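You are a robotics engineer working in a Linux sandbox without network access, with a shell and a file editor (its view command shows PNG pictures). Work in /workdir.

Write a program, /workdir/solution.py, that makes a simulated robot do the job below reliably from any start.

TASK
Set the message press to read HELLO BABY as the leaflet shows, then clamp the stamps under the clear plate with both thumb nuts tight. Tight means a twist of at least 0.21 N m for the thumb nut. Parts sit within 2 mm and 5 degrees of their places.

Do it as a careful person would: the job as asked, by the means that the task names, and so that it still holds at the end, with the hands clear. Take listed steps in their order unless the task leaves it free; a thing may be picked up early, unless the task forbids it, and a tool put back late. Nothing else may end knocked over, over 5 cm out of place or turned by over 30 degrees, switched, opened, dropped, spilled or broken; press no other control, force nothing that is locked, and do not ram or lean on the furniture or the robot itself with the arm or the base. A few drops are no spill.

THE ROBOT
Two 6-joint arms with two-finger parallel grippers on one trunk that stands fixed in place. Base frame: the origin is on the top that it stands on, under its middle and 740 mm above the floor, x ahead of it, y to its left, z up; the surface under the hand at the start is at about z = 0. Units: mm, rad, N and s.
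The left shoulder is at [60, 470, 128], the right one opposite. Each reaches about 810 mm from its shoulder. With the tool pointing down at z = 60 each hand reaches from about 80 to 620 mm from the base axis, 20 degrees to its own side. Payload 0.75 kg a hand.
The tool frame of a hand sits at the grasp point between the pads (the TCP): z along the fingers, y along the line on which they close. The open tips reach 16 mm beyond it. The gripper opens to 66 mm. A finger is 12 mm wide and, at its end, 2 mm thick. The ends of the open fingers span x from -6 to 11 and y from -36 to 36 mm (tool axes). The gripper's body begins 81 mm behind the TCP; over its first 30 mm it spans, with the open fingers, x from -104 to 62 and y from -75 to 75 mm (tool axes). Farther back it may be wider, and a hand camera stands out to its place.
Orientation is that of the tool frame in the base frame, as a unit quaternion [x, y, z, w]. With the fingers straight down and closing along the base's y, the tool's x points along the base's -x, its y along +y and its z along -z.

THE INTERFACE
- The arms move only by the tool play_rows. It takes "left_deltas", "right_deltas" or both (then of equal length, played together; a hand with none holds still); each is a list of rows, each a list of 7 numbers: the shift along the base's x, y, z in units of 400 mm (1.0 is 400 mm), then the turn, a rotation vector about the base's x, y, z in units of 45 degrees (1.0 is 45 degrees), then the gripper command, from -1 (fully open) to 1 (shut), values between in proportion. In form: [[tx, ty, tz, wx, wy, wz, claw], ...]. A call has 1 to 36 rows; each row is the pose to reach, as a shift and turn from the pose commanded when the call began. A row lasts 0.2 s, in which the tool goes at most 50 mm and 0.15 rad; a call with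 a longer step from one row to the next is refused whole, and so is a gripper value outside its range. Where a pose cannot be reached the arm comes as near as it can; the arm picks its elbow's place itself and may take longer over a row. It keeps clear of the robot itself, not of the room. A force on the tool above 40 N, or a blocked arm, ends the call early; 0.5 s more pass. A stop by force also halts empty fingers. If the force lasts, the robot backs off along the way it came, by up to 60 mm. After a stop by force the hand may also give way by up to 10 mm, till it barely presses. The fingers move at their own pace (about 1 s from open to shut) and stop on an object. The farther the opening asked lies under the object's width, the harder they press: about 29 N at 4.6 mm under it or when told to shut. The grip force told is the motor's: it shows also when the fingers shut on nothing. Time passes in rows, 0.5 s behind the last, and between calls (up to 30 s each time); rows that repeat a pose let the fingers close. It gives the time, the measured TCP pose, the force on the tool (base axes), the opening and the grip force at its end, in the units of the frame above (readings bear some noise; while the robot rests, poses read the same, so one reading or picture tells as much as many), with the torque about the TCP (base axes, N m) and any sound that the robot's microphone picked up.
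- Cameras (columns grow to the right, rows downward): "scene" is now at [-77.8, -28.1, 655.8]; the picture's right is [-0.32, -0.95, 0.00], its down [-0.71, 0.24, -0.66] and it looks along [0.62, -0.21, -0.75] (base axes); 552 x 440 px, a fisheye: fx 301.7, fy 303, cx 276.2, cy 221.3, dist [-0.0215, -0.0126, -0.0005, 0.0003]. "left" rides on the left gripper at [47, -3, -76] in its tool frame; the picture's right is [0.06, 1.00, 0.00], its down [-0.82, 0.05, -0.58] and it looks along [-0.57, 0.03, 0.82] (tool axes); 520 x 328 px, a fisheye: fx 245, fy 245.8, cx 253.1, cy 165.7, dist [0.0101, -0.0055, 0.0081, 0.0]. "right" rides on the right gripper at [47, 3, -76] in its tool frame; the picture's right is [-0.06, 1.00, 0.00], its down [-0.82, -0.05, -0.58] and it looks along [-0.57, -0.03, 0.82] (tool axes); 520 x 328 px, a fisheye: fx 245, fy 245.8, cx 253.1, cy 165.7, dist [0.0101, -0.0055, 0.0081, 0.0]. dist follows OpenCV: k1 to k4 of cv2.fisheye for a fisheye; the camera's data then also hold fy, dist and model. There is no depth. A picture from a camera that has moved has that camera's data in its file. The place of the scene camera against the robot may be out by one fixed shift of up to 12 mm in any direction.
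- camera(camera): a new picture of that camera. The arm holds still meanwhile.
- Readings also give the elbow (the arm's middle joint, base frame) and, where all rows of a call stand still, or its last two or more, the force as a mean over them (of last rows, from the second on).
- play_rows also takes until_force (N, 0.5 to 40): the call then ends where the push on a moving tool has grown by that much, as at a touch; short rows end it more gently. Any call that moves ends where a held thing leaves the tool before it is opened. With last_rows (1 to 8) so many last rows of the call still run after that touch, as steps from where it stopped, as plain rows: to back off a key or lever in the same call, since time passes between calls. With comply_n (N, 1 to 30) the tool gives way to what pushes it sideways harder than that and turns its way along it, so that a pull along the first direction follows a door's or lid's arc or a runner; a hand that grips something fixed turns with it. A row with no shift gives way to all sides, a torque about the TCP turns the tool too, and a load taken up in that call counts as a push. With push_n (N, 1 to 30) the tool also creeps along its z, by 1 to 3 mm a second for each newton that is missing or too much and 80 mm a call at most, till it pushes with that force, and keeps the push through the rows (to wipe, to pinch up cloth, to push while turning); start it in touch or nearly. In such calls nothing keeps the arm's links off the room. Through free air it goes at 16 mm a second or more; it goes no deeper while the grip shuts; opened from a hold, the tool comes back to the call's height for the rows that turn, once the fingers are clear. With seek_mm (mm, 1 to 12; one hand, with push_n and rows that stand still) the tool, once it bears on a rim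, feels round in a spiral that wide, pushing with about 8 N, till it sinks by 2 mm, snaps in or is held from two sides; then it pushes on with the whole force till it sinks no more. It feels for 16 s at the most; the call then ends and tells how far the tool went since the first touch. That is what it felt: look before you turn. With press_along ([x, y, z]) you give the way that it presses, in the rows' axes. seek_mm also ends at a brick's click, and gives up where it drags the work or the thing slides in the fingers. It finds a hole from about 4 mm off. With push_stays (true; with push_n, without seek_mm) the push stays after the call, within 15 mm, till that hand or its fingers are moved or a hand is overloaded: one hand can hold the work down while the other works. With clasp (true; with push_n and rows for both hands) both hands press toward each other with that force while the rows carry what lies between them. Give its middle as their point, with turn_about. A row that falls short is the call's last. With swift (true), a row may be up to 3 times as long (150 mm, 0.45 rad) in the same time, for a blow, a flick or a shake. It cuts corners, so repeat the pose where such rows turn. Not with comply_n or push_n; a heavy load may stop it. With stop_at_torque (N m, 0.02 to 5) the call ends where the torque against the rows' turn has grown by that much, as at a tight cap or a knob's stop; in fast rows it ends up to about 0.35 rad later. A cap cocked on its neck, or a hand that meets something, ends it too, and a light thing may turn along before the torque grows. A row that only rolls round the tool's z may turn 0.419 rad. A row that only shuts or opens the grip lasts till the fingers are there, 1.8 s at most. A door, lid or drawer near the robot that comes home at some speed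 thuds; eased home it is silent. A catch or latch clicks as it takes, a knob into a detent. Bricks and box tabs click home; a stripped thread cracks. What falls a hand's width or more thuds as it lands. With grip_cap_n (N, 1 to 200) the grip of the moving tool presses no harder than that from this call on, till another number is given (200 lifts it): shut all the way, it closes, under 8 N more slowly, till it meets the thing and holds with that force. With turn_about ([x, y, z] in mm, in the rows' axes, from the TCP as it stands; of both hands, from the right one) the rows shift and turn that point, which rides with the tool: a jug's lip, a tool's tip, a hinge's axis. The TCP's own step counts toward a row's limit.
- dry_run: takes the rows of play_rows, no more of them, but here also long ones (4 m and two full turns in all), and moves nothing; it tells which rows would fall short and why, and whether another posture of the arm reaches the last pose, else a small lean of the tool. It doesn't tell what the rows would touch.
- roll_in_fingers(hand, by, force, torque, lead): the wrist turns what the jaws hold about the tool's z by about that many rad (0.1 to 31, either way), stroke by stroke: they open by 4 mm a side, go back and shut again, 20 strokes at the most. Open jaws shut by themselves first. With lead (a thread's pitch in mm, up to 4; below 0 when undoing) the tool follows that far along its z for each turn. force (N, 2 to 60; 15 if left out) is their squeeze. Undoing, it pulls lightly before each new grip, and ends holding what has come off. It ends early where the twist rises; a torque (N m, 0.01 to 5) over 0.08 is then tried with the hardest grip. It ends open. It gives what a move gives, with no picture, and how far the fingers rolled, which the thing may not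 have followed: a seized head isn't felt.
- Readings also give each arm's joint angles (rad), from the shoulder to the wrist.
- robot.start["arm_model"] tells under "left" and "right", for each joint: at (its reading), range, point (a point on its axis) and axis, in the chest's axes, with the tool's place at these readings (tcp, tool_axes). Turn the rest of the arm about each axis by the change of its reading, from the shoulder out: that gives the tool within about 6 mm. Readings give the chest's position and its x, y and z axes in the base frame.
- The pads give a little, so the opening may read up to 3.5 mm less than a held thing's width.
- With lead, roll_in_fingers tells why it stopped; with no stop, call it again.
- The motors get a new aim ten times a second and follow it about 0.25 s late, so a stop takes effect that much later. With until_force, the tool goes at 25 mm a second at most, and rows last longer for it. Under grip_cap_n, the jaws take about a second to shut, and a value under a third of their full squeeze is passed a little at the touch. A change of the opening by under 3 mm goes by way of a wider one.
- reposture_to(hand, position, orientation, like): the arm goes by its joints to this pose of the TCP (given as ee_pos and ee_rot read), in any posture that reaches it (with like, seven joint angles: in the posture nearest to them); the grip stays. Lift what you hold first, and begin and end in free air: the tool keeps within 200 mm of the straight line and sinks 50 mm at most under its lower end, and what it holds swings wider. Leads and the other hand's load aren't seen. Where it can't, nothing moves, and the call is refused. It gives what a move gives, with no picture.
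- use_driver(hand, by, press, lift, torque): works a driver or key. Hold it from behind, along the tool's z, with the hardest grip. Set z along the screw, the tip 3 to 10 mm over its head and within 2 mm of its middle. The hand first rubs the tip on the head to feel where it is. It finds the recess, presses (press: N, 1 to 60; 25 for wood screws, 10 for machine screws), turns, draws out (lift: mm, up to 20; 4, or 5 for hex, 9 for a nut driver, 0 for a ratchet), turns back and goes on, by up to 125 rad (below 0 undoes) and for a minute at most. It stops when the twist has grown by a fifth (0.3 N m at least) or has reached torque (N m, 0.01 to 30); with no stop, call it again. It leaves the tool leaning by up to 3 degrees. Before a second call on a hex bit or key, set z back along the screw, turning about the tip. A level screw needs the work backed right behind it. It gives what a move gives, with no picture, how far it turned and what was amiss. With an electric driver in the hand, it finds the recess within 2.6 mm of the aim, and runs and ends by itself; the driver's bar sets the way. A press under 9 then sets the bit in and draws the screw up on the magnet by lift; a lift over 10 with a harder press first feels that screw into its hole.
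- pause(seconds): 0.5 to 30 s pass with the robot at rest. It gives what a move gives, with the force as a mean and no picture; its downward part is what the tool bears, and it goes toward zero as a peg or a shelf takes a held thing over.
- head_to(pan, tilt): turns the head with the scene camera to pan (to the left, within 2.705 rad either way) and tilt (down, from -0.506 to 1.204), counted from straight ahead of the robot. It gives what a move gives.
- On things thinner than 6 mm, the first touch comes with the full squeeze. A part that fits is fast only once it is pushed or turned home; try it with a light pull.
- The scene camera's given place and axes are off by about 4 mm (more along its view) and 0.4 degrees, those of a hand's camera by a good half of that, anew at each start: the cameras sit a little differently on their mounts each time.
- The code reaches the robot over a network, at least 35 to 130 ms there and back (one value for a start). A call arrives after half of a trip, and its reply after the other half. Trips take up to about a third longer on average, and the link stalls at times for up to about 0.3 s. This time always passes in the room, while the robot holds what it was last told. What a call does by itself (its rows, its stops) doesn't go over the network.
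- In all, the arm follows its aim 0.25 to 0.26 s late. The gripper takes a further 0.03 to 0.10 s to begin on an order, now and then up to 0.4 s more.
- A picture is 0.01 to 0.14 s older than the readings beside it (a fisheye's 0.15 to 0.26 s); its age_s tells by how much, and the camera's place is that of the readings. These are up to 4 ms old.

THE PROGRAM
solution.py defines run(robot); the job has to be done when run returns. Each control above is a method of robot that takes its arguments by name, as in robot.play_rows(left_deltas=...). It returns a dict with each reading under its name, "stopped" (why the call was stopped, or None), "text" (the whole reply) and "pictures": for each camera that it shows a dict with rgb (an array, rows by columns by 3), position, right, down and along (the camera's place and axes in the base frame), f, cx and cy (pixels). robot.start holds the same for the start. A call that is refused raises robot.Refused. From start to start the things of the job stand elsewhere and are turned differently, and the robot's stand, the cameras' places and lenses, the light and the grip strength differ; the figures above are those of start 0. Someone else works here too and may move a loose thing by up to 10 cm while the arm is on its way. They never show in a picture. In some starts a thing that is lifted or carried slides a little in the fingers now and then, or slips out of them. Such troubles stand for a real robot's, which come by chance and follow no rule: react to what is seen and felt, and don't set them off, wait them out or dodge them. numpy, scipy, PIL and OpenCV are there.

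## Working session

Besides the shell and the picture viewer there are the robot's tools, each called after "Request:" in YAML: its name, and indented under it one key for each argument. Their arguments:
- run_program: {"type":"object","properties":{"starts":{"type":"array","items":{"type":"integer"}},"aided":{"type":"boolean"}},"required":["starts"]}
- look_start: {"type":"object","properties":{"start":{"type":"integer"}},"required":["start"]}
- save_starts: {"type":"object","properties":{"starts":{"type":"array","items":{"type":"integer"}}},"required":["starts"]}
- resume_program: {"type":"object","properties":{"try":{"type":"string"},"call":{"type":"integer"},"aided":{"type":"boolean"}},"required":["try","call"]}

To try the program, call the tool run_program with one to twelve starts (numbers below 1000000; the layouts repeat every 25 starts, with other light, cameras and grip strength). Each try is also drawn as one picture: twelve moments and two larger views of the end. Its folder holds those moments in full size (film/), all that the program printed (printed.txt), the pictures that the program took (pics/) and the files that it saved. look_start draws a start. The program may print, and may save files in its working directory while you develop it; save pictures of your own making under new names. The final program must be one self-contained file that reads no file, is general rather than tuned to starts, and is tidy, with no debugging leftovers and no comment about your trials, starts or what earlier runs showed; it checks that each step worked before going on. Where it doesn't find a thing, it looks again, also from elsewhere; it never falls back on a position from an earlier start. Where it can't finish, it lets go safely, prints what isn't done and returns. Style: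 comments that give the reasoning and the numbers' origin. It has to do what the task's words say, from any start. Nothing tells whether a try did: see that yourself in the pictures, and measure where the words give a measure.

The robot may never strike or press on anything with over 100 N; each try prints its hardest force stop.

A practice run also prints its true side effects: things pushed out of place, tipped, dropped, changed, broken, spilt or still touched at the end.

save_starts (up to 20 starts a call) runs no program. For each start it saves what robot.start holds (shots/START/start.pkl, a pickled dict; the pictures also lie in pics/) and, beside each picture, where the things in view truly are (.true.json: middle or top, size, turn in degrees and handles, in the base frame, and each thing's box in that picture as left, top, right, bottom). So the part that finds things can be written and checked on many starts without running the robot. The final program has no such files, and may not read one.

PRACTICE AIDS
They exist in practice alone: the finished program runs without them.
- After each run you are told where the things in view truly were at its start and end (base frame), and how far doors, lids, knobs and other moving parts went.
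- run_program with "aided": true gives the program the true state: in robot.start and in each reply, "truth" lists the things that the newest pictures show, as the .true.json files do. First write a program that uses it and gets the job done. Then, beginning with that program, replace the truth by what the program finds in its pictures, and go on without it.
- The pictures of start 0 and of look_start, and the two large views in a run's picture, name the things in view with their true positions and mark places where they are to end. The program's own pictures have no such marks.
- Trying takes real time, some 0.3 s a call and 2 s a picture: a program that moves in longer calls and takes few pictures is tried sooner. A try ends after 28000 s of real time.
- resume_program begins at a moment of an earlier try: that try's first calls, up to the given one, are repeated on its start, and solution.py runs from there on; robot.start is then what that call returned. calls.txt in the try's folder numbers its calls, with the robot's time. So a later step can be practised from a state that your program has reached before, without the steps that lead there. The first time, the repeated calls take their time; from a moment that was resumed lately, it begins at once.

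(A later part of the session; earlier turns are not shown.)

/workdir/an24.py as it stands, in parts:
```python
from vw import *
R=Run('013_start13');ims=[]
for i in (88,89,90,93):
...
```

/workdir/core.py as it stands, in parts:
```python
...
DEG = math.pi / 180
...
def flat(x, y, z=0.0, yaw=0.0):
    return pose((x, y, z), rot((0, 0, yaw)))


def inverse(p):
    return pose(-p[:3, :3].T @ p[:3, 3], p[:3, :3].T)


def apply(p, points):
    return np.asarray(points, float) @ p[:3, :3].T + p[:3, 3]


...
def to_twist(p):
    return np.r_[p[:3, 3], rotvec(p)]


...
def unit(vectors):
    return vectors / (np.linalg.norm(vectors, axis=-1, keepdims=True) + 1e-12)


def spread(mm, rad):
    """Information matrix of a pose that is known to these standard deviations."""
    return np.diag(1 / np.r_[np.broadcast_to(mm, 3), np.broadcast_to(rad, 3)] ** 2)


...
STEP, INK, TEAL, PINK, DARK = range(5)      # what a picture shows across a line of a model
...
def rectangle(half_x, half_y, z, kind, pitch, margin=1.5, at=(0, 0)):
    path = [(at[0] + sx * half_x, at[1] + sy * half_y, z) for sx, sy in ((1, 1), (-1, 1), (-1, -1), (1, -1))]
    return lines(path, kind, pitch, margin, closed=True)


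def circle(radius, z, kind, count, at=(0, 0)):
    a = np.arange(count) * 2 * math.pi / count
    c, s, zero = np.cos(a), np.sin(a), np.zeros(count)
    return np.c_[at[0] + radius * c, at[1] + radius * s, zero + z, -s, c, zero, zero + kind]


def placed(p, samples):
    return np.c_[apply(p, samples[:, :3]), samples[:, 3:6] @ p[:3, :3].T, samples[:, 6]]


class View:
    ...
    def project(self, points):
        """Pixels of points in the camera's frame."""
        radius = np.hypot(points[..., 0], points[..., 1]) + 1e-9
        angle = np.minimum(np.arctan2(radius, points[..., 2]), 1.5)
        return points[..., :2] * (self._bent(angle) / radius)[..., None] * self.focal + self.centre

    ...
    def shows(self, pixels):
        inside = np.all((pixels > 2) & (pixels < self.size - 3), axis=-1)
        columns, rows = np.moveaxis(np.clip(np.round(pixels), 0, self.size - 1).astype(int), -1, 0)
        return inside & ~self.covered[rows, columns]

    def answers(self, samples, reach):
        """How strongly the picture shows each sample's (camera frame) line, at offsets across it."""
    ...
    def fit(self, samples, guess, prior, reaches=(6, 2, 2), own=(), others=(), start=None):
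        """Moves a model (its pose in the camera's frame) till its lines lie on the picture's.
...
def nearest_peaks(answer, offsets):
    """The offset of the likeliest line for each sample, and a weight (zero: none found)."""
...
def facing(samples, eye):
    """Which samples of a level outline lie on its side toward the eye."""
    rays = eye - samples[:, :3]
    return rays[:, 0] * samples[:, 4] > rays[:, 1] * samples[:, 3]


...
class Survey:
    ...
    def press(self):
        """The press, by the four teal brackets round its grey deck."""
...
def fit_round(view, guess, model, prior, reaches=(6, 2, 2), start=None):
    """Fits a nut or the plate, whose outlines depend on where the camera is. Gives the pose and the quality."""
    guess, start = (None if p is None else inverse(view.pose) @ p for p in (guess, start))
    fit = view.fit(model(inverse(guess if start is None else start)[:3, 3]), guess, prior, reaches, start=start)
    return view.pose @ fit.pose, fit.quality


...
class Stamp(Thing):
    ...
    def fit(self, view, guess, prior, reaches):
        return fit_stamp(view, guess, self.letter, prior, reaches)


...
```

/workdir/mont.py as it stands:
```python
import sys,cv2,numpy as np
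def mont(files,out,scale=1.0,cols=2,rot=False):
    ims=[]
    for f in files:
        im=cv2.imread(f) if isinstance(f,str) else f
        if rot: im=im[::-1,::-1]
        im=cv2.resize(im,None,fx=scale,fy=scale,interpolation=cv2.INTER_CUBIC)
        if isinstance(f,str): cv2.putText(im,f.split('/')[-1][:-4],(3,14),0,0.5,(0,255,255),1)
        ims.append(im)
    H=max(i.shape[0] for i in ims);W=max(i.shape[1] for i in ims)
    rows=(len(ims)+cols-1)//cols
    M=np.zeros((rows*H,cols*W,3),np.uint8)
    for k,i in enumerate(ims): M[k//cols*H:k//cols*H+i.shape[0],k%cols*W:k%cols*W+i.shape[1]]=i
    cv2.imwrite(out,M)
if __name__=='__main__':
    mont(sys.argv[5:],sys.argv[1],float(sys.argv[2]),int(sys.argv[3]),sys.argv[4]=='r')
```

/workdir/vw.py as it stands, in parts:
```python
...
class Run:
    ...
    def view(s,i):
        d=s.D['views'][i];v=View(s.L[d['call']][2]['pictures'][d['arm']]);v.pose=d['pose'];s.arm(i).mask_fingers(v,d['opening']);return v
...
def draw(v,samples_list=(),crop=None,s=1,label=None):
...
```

```bash
cd /workdir && cat > an25.py <<'E'
from vw import *; import re
from scipy.optimize import least_squares
def edge(v,p,S,reach=4):
    pts=apply(p,S[:,:3]);S=S[v.shows(v.project(pts))]
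    at,normal,offs,ans=v.answers(placed(p,S),reach);sh,w=nearest_peaks(ans,offs);return S[w>.5],(at+normal*sh[:,None])[w>.5],normal[w>.5]
data=[];ims=[]
for run in('013_start13','013_start3'):
    R=Run(run);T=open(f'runs/{run}/notes.txt').read()
    for i,q in re.findall(r'v(\d+) t\d+\]   plate ([\d.]+)',T):
        i=int(i)
        if float(q)<.77: continue
        v=R.view(i);t=[t for t in R.L[R.D['views'][i]['call']][2]['truth'] if 'plate' in t['name']][0]
        tp=[t for t in R.L[0][2]['truth'] if 'press' in t['name']][0]['centre'][:2]
        g=flat(*(np.array(t['centre'][:2])-tp+R.press[:2,3]),0,(t['yaw']+90)*DEG);P,_=fit_round(v,g,plate_lines,spread((7,7,4),(.015,.015,.05)),(18,8,4,2,2))
        foot=np.vstack([rectangle(39,99,0,DARK,4,8)]);c=inverse(v.pose)@P
        f=v.fit(foot,c,spread(4,(.02,.02,.03)),(4,2,2,2));c2=f.pose;eye=inverse(c2)[:3,3]
        up,lo=circle(14,33,TEAL,60),circle(14,23,TEAL,60)
        U=edge(v,c2,up[~facing(up,eye)],6);L=edge(v,c2,lo[facing(lo,eye)],6)
        data.append((v,c2,U,L));print(run,i,round(f.quality,2),to_twist(inverse(c)@c2)*[1,1,1,1e3,1e3,1e3],'eye',eye,len(U[0]),len(L[0]))
for k,name in((2,'upper'),(3,'lower')):
    def res(x):
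        o=[]
        for d in data:
            S,px,n=d[k];pts=np.c_[unit(S[:,:2])*x[0],np.full(len(S),x[1])];o.append(((d[0].project(apply(d[1],pts))-px)*n).sum(1))
        return np.concatenate(o)
    r=least_squares(res,[14,30],loss='cauchy',f_scale=.5);print(name,r.x,np.median(np.abs(r.fun)))
v,c,U,L=data[1]
mont([draw(d[0],[(apply(d[1],np.vstack([d[2][0][:,:3],d[3][0][:,:3]])),(0,0,255))],crop=(d[0].project(apply(d[1],(0,0,28.))),45),s=6) for d in data[:6]],'v/a.png',1,3)
E
python an25.py
```

```text
013_start13 24 0.99 [ 0.23  0.05  1.47  0.28 16.78  0.02] eye [ 46.67 -13.26 219.98] 36 24
013_start13 88 0.97 [ 0.22 -0.13  1.35  1.14 14.78 -0.09] eye [ 39.6    5.03 142.8 ] 37 23
013_start13 111 0.96 [ -0.25   0.29   1.29  -4.34 -23.42  -0.04] eye [-39.84  -6.84 146.52] 37 20
013_start13 133 0.94 [ -0.23   0.09   1.22  -1.2  -18.76   0.2 ] eye [-40.17  -0.96 144.  ] 37 23
013_start13 155 0.94 [ 0.21  0.09  1.36 -1.34 14.05 -0.13] eye [ 39.18  -1.48 142.36] 37 23
013_start13 177 0.98 [ 0.37 -0.48  1.37  4.92 21.1  -2.24] eye [ 31.43  20.57 148.14] 38 22
013_start13 178 0.99 [ 0.32 -0.46  1.48  4.38 13.46 -2.01] eye [ 37.41  23.87 140.7 ] 36 24
013_start13 197 0.99 [ -0.36  -0.63   1.46   6.9  -16.36   2.65] eye [-33.18  24.   141.5 ] 37 19
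013_start13 216 0.94 [ 0.35  0.45  1.42 -4.47 19.9   1.91] eye [ 29.87 -24.2  147.66] 38 22
013_start13 217 0.94 [ 0.31  0.52  1.47 -4.72 13.87  2.02] eye [ 34.11 -23.54 140.86] 37 23
013_start13 236 0.94 [-0.09  0.05  1.32 -0.42 -2.71 -1.  ] eye [-55.65  -3.12 137.  ] 34 26
013_start13 237 0.86 [-0.13 -0.59  1.33  8.59 -3.4   4.71] eye [-62.02   1.84 129.89] 34 26
013_start13 257 0.92 [ -0.33   0.15   1.66  -2.48 -36.37   0.4 ] eye [-20.8   -1.21 152.07] 44 16
013_start13 276 0.85 [  0.29   1.35   1.38 -20.48  17.92  -2.53] eye [ 19.45  -7.62 153.39] 44 16
013_start13 277 0.89 [ 0.32  0.18  1.65 -2.55 33.57 -0.22] eye [ 20.37  -2.22 150.24] 45 15
013_start13 302 0.97 [ 0.2   0.19  1.32 -2.7   6.39  0.93] eye [ 59.46  -3.31 138.39] 34 26
013_start13 303 0.94 [ 0.21  0.25  1.38 -3.35  5.59  1.11] eye [ 60.07  -1.24 130.01] 35 25
013_start3 24 0.99 [ 0.24 -0.05  1.51 -0.85 15.34  0.16] eye [ 53.31  14.85 221.51] 35 25
013_start3 83 0.95 [ 0.21 -0.01  1.25 -0.07 14.46 -0.05] eye [ 43.19   2.72 142.13] 36 24
013_start3 106 0.93 [ -0.23   0.15   1.32  -1.97 -21.18  -0.18] eye [-39.86  -4.18 150.12] 37 23
013_start3 107 0.9 [-0.23  0.34  1.17 -4.51 -5.05 -0.01] eye [-42.52  -3.02 139.85] 36 22
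013_start3 137 0.98 [ 0.29  0.44  1.42 -4.89 15.6   1.69] eye [ 34.66 -21.47 146.23] 37 23
013_start3 138 0.99 [ 0.3   0.47  1.53 -4.09 12.04  1.79] eye [ 37.44 -21.67 142.2 ] 37 23
013_start3 160 0.98 [ 0.37 -0.97  2.16  7.83  3.81 -3.38] eye [ 31.53  27.64 147.13] 37 23
013_start3 161 0.98 [ 0.37 -0.85  2.07  5.89  3.63 -3.05] eye [ 35.23  26.67 142.69] 36 24
013_start3 183 0.98 [-0.34  0.85  2.   -5.91 -3.61 -2.71] eye [-35.09 -24.   141.77] 36 24
013_start3 206 0.98 [ -0.36  -0.43   1.28   5.21 -21.3    2.06] eye [-33.16  21.92 144.96] 37 23
013_start3 230 0.97 [ 0.22 -0.1   1.37  0.82  5.9  -0.06] eye [ 59.9    3.4  136.76] 34 26
013_start3 231 0.96 [ 0.23  0.03  1.4  -1.24  4.57  0.4 ] eye [ 61.31   3.62 131.42] 34 26
013_start3 255 0.91 [ -0.33  -0.65   1.74  10.38 -35.62  -1.15] eye [-18.67   3.05 151.22] 46 14
013_start3 298 0.96 [-0.24 -0.12  1.41  1.78 -4.53  0.47] eye [-67.02  -1.11 134.25] 34 26
013_start3 299 0.96 [-0.21  0.    1.37  0.23 -5.91  0.13] eye [-59.87  -2.49 130.66] 34 26
013_start3 324 0.93 [ -0.34   0.51   1.73  -7.2  -35.86   0.75] eye [-19.9   -6.53 156.13] 44 16
013_start3 325 0.93 [ -0.34   0.32   1.71  -3.52 -36.36   0.53] eye [-20.28  -3.75 154.3 ] 44 16
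upper [13.86 32.08] 0.8381612297903935
lower [12.5  18.05] 0.7121903693323322
```

View /workdir/v/a.png

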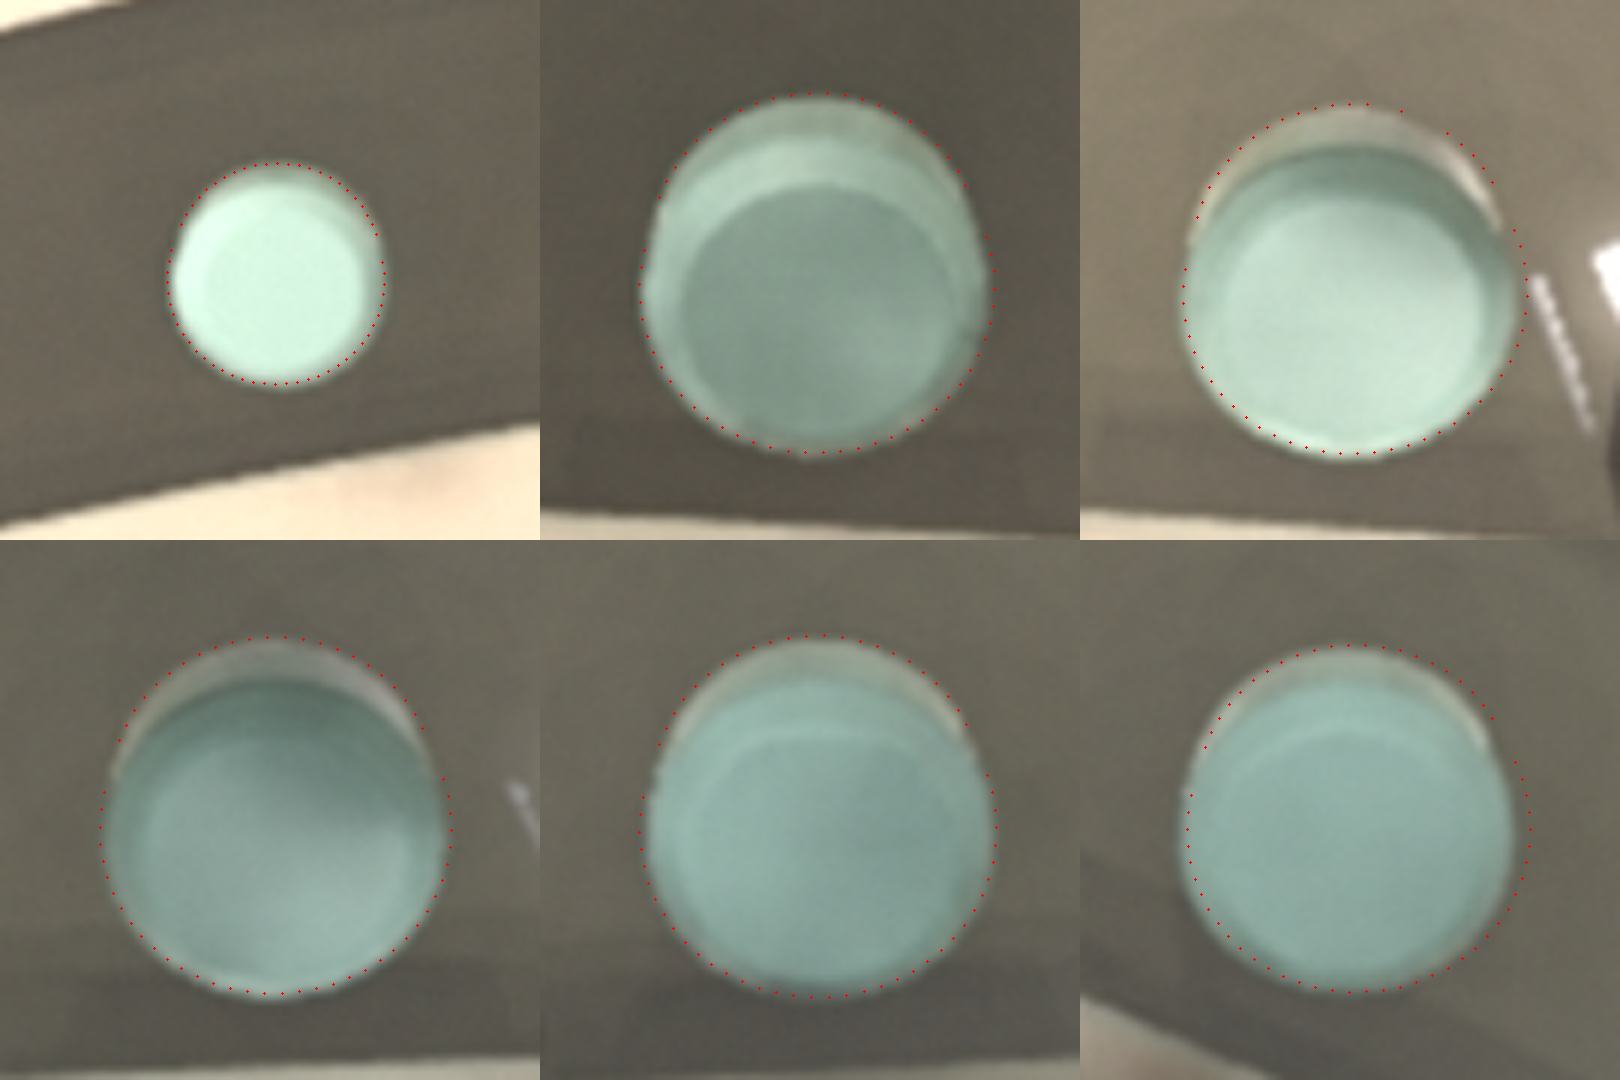

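```bash
cd /workdir && python - <<'E'
from vw import *
for run,cs in(('013_start13',(217,220,222,224,226,228,230,232,242,736)),('013_start3',(223,226,228,230,232,234,236,238))):
    R=Run(run)
    for c in cs:
        t=[t for t in R.L[c][2]['truth'] if 'plate' in t['name']][0];r=R.L[c-1][2];h=R.L[c][1]['camera']
        print(c,t['centre'],t['yaw'],t['tilt'],t.get('foot_top_z'),r[h+'_ee_pos'],r[h+'_ft_force'])
    print([ (t['name'],t['centre'],t['size'],t.get('foot_top_z')) for t in R.L[c][2]['truth'] if 'press' in t['name'] or 'letter a' in t['name']])
E
```

```text
217 [480.0, 176.0, 18.0] 16.0 0 [0.0, 35.0] [479.0, 172.2, 65.8] [-0.2, -0.9, 2.2]
220 [480.0, 176.0, 18.0] 16.0 0 [0.0, 35.0] [479.8, 171.9, 39.2] [-3.0, 1.6, 3.7]
222 [296.0, -30.0, 79.0] 89.0 1 [59.0, 98.0] [296.4, -32.2, 100.5] [-3.7, 8.5, -2.3]
224 [295.0, -31.0, 61.0] 90.0 2 [41.0, 81.0] [295.3, -33.4, 83.3] [7.4, -15.9, 0.0]
226 [295.0, -31.0, 57.0] 90.0 3 [35.0, 78.0] [295.0, -32.6, 79.0] [7.4, -13.6, -0.1]
228 [295.0, -30.0, 56.0] 90.0 3 [32.0, 80.0] [295.5, -31.4, 78.1] [5.8, -11.6, 2.6]
230 [296.0, -31.0, 77.0] 91.0 3 [54.0, 101.0] [295.9, -32.2, 99.5] [-0.6, -1.0, -4.8]
232 [295.0, -32.0, 73.0] 90.0 5 [46.0, 100.0] [295.2, -32.3, 95.1] [5.8, -12.2, 4.3]
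242 [296.0, -30.0, 61.0] 90.0 3 [38.0, 83.0] [296.6, -31.1, 82.5] [-1.3, 2.4, 1.1]
736 [295.0, -29.0, 51.0] 90.0 0 [34.0, 69.0] [294.2, -28.9, 106.4] [0.2, -0.3, -5.0]
[('letter a stamp', [273.0, -16.0, 22.0], [22.0, 26.0, 22.0], [11.0, 33.0]), ('press frame', [295.0, -29.0, 28.0], [200.0, 88.0, 41.0], [8.0, 49.0])]
223 [451.0, 362.0, 18.0] 121.0 0 [0.0, 35.0] [452.5, 363.6, 66.4] [1.1, 0.0, 2.7]
226 [450.0, 362.0, 18.0] 121.0 0 [0.0, 35.0] [452.6, 364.2, 38.3] [-0.9, 0.0, 4.0]
228 [248.0, 21.0, 80.0] 90.0 2 [62.0, 99.0] [251.4, 23.1, 99.9] [-2.9, 8.7, -2.4]
230 [245.0, 20.0, 61.0] 90.0 1 [42.0, 80.0] [248.9, 21.6, 80.1] [0.3, -0.8, 1.4]
232 [245.0, 20.0, 56.0] 90.0 3 [34.0, 79.0] [248.6, 22.6, 75.6] [4.9, -10.4, -1.4]
234 [244.0, 20.0, 56.0] 90.0 4 [32.0, 81.0] [247.7, 23.0, 75.3] [2.9, -7.5, 3.2]
236 [243.0, 19.0, 79.0] 89.0 4 [55.0, 104.0] [246.5, 21.6, 98.7] [0.9, -1.3, -5.9]
238 [244.0, 17.0, 70.0] 90.0 3 [47.0, 94.0] [247.4, 20.1, 89.1] [-0.7, -2.0, 7.0]
[('letter a stamp', [223.0, 33.0, 22.0], [22.0, 26.0, 22.0], [11.0, 33.0]), ('press frame', [245.0, 20.0, 28.0], [200.0, 88.0, 41.0], [8.0, 49.0])]
```

```bash
cd /workdir && cat > an26.py <<'E'
from vw import *
ims=[]
for run,ids in(('013_start13',(90,94,109,309)),('013_start3',(85,104))):
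  R=Run(run)
  for i in ids:
    v=R.view(i);r,g,b=np.moveaxis(np.log(cv2.GaussianBlur(v.rgb,(0,0),.8)+8),-1,0);x=(r-g)
    x=np.clip((x-np.median(x))*900+128,0,255).astype(np.uint8)
    ims+=[draw(v,s=1,label=str(i))[:220],cv2.cvtColor(x,cv2.COLOR_GRAY2BGR)[:220]]
mont(ims,'v/a.png',1,4)
E
python an26.py
```

```text
(no output)
```

View /workdir/v/a.png

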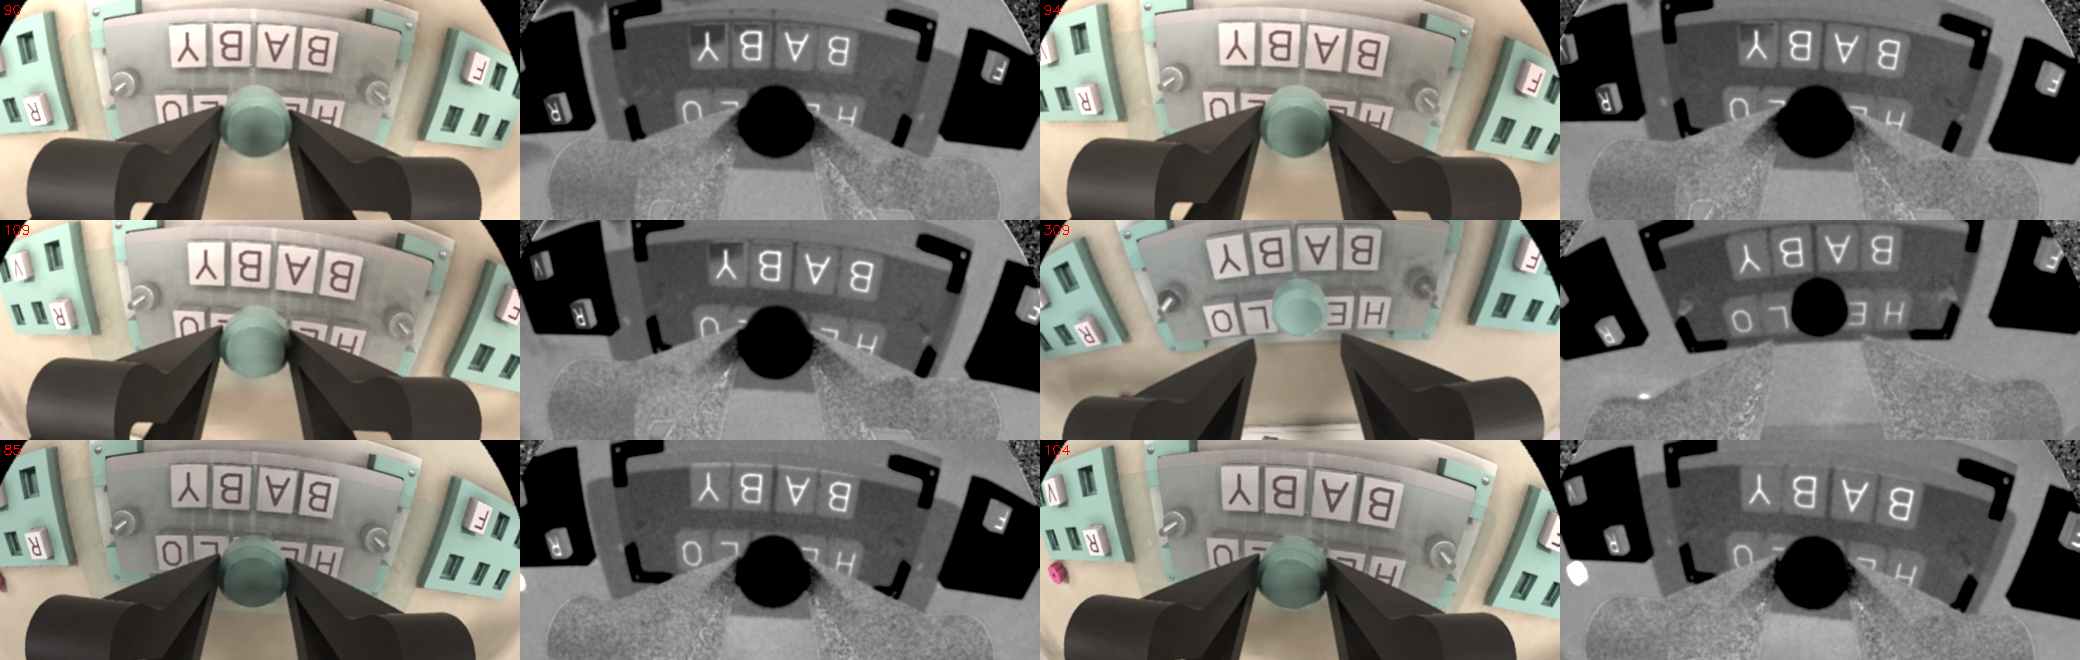

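```bash
cd /workdir; ls; wc -l src/*.py; cat build.sh mk.sh x_main.py devrun.py
```

```text
__pycache__
an1.py
an10.py
an11.py
an12.py
an13.py
an14.py
an14_.py
an15.py
an16.py
an17.py
an18.py
an19.py
an2.py
an20.py
an21.py
an22.py
an23.py
an24.py
an25.py
an26.py
an3.py
an4.py
an5.py
an6.py
an7.py
an8.py
an9.py
ba.pkl
ba.py
ba2.pkl
ba2.py
ba3.py
build.sh
core.py
dev.py
devrun.py
dims.py
em.py
exp.py
exp2.py
fing.py
kin0.py
let.pkl
let.py
lst.py
mk.sh
mont.py
pics
plot.py
runs
shots
solution.py
src
src_ctx4
start0
sv.py
sv2.py
sweep.py
top.py
tplan.py
v
vis0.py
vw.py
x_main.py
x_old10.py
x_old8.py
x_old9.py
zoom.py
  132 src/a_geom.py
  185 src/b_view.py
  157 src/c_models.py
   58 src/d_kin.py
  183 src/e_arm.py
  131 src/f_survey.py
  117 src/g_routes.py
   96 src/h_calibrate.py
  158 src/i_find.py
  103 src/j_things.py
  102 src/k_plan.py
  165 src/l_place.py
  186 src/m_job.py
 1773 total
#!/bin/bash
cat $(ls src/*.py | sort) > core.py
#!/bin/bash
# dev build: solution.py = dev header + src + a main
cd /workdir; ./build.sh
( echo "import sys; sys.path.insert(0,'/workdir'); import devrun"; cat core.py ${1:-x_main.py} ) > solution.py
python -c "import ast;ast.parse(open('solution.py').read())"


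def run(robot):
    R,_,save=devrun.install(globals(),robot);job=None
    try:
        job=devrun.restore(globals(),R)
        if job is None:
            job=Job(R);job.prepare()
        for i,(letter,at) in enumerate(zip(MESSAGE,POCKETS)):
            if sum(t.placed for t in job.things)<=i: job.set_part(Stamp,letter,flat(*at,SEAT))
        if sum(t.placed for t in job.things)<=9: job.set_part(Plate,None,PLATE_SEAT)
        checkpoint(job)
        job.use(None)
    finally: save(job)
"""dev: logging wrappers; the lines marked DEV in src are dropped from the final file"""
import os; os.environ['OMP_NUM_THREADS']=os.environ['OPENBLAS_NUM_THREADS']='1'
import sys,pickle,traceback,time,numpy as np
np.set_printoptions(linewidth=220,suppress=True,precision=2)
class Log:
    def __init__(s,robot): s._r=robot; s.start=robot.start; s.Refused=robot.Refused; s.log=[('start',{},robot.start)]; s.views=[]; s.t=0
    def __getattr__(s,n):
        f=getattr(s._r,n)
        def g(**k):
            r=f(**k); s.log.append((n,k,r)); s.t=r.get('t',s.t); return r
        return g
def install(G,robot):
    R=Log(robot);out=open('notes.txt','w')
    def note(*a):
        a=[x*[1,1,1,1e3,1e3,1e3] if isinstance(x,np.ndarray) and x.shape==(6,) and np.abs(x[3:]).max()<1.6 else round(float(x),2) if isinstance(x,(float,np.floating)) else x for x in a]
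        print('[c%d v%d t%d]'%(len(R.log)-1,len(R.views)-1,R.t),*a,file=out,flush=True)
    G['note']=note
    look=G['Arm'].look
    def look2(s):
        v=look(s);R.views.append(dict(call=len(R.log)-1,arm=s.name,pose=v.pose,mount=s.mount,opening=s.opening,q=s.q,base=s.base,errors=s.errors));return v
    G['Arm'].look=look2
    def save(job=None):
        pickle.dump(R.log,open('log.pkl','wb'));pickle.dump(dict(views=R.views,press=getattr(job,'press',None),fixed=getattr(job,'fixed',None),**getattr(R,'extra_',{}) if 'extra_' in R.__dict__ else {}),open('views.pkl','wb'))
    return R,note,save

# checkpoints: the Job's state at a call, for resume_program (/workdir/resume.txt: "RUN call")
def _dump(job):
    def arm(a): return {k:v for k,v in a.__dict__.items() if k not in('robot','link','load')}|dict(load=job.things.index(a.load) if a.load in job.things else None)
    import collections
    d={k:v for k,v in job.__dict__.items() if k not in('robot','arms','things','active')}
    for k,v in d.items():
        if isinstance(v,list) and any(x is t for x in v for t in job.things): d[k]=('things',[job.things.index(x) for x in v])
    return dict(job=d,arms=[arm(a)|dict(reply={k:v for k,v in a.reply.items() if k!='pictures'}) for a in job.arms],things=[(type(t).__name__,dict(t.__dict__)|dict(failed=collections.Counter())) for t in job.things],active=None if job.active is None else job.arms.index(job.active))
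def checkpointer(G,R):
    C={}
    def checkpoint(job):
        C[len(R.log)-1+R.first]=pickle.loads(pickle.dumps(_dump(job)));pickle.dump(dict(C=C,start=R.origin),open('check.pkl','wb'));G['note']('checkpoint',len(R.log)-1+R.first)
    G['checkpoint']=checkpoint
def load(G,R,run,call):
    D=pickle.load(open(f'/workdir/runs/{run}/check.pkl','rb'));d=D['C'][call];R.start=D['start'];R.origin=D['start'];R.first=call
    job=G['Job'](R);job.things=[]
    for n,st in d['things']:
        t=G[n].__new__(G[n]);t.__dict__.update(st);job.things.append(t)
    job.__dict__.update({k:[job.things[i] for i in v[1]] if isinstance(v,tuple) and v[0]=='things' else v for k,v in d['job'].items()})
    for a,st in zip(job.arms,d['arms']):
        a.__dict__.update(st);a.load=None if a.load is None else job.things[a.load]
    job.active=None if d['active'] is None else job.arms[d['active']]
    return job
def restore(G,R):
    R.first=0;R.origin=R.start;checkpointer(G,R)
    if R.start.get('t',0)==0 and 'arm_model' in R.start and len(R.start.get('pictures',{}))==3: return None
    run,call=open('/workdir/resume.txt').read().split();job=load(G,R,run,int(call));R.log[0]=('start',{},R.origin);return job
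```

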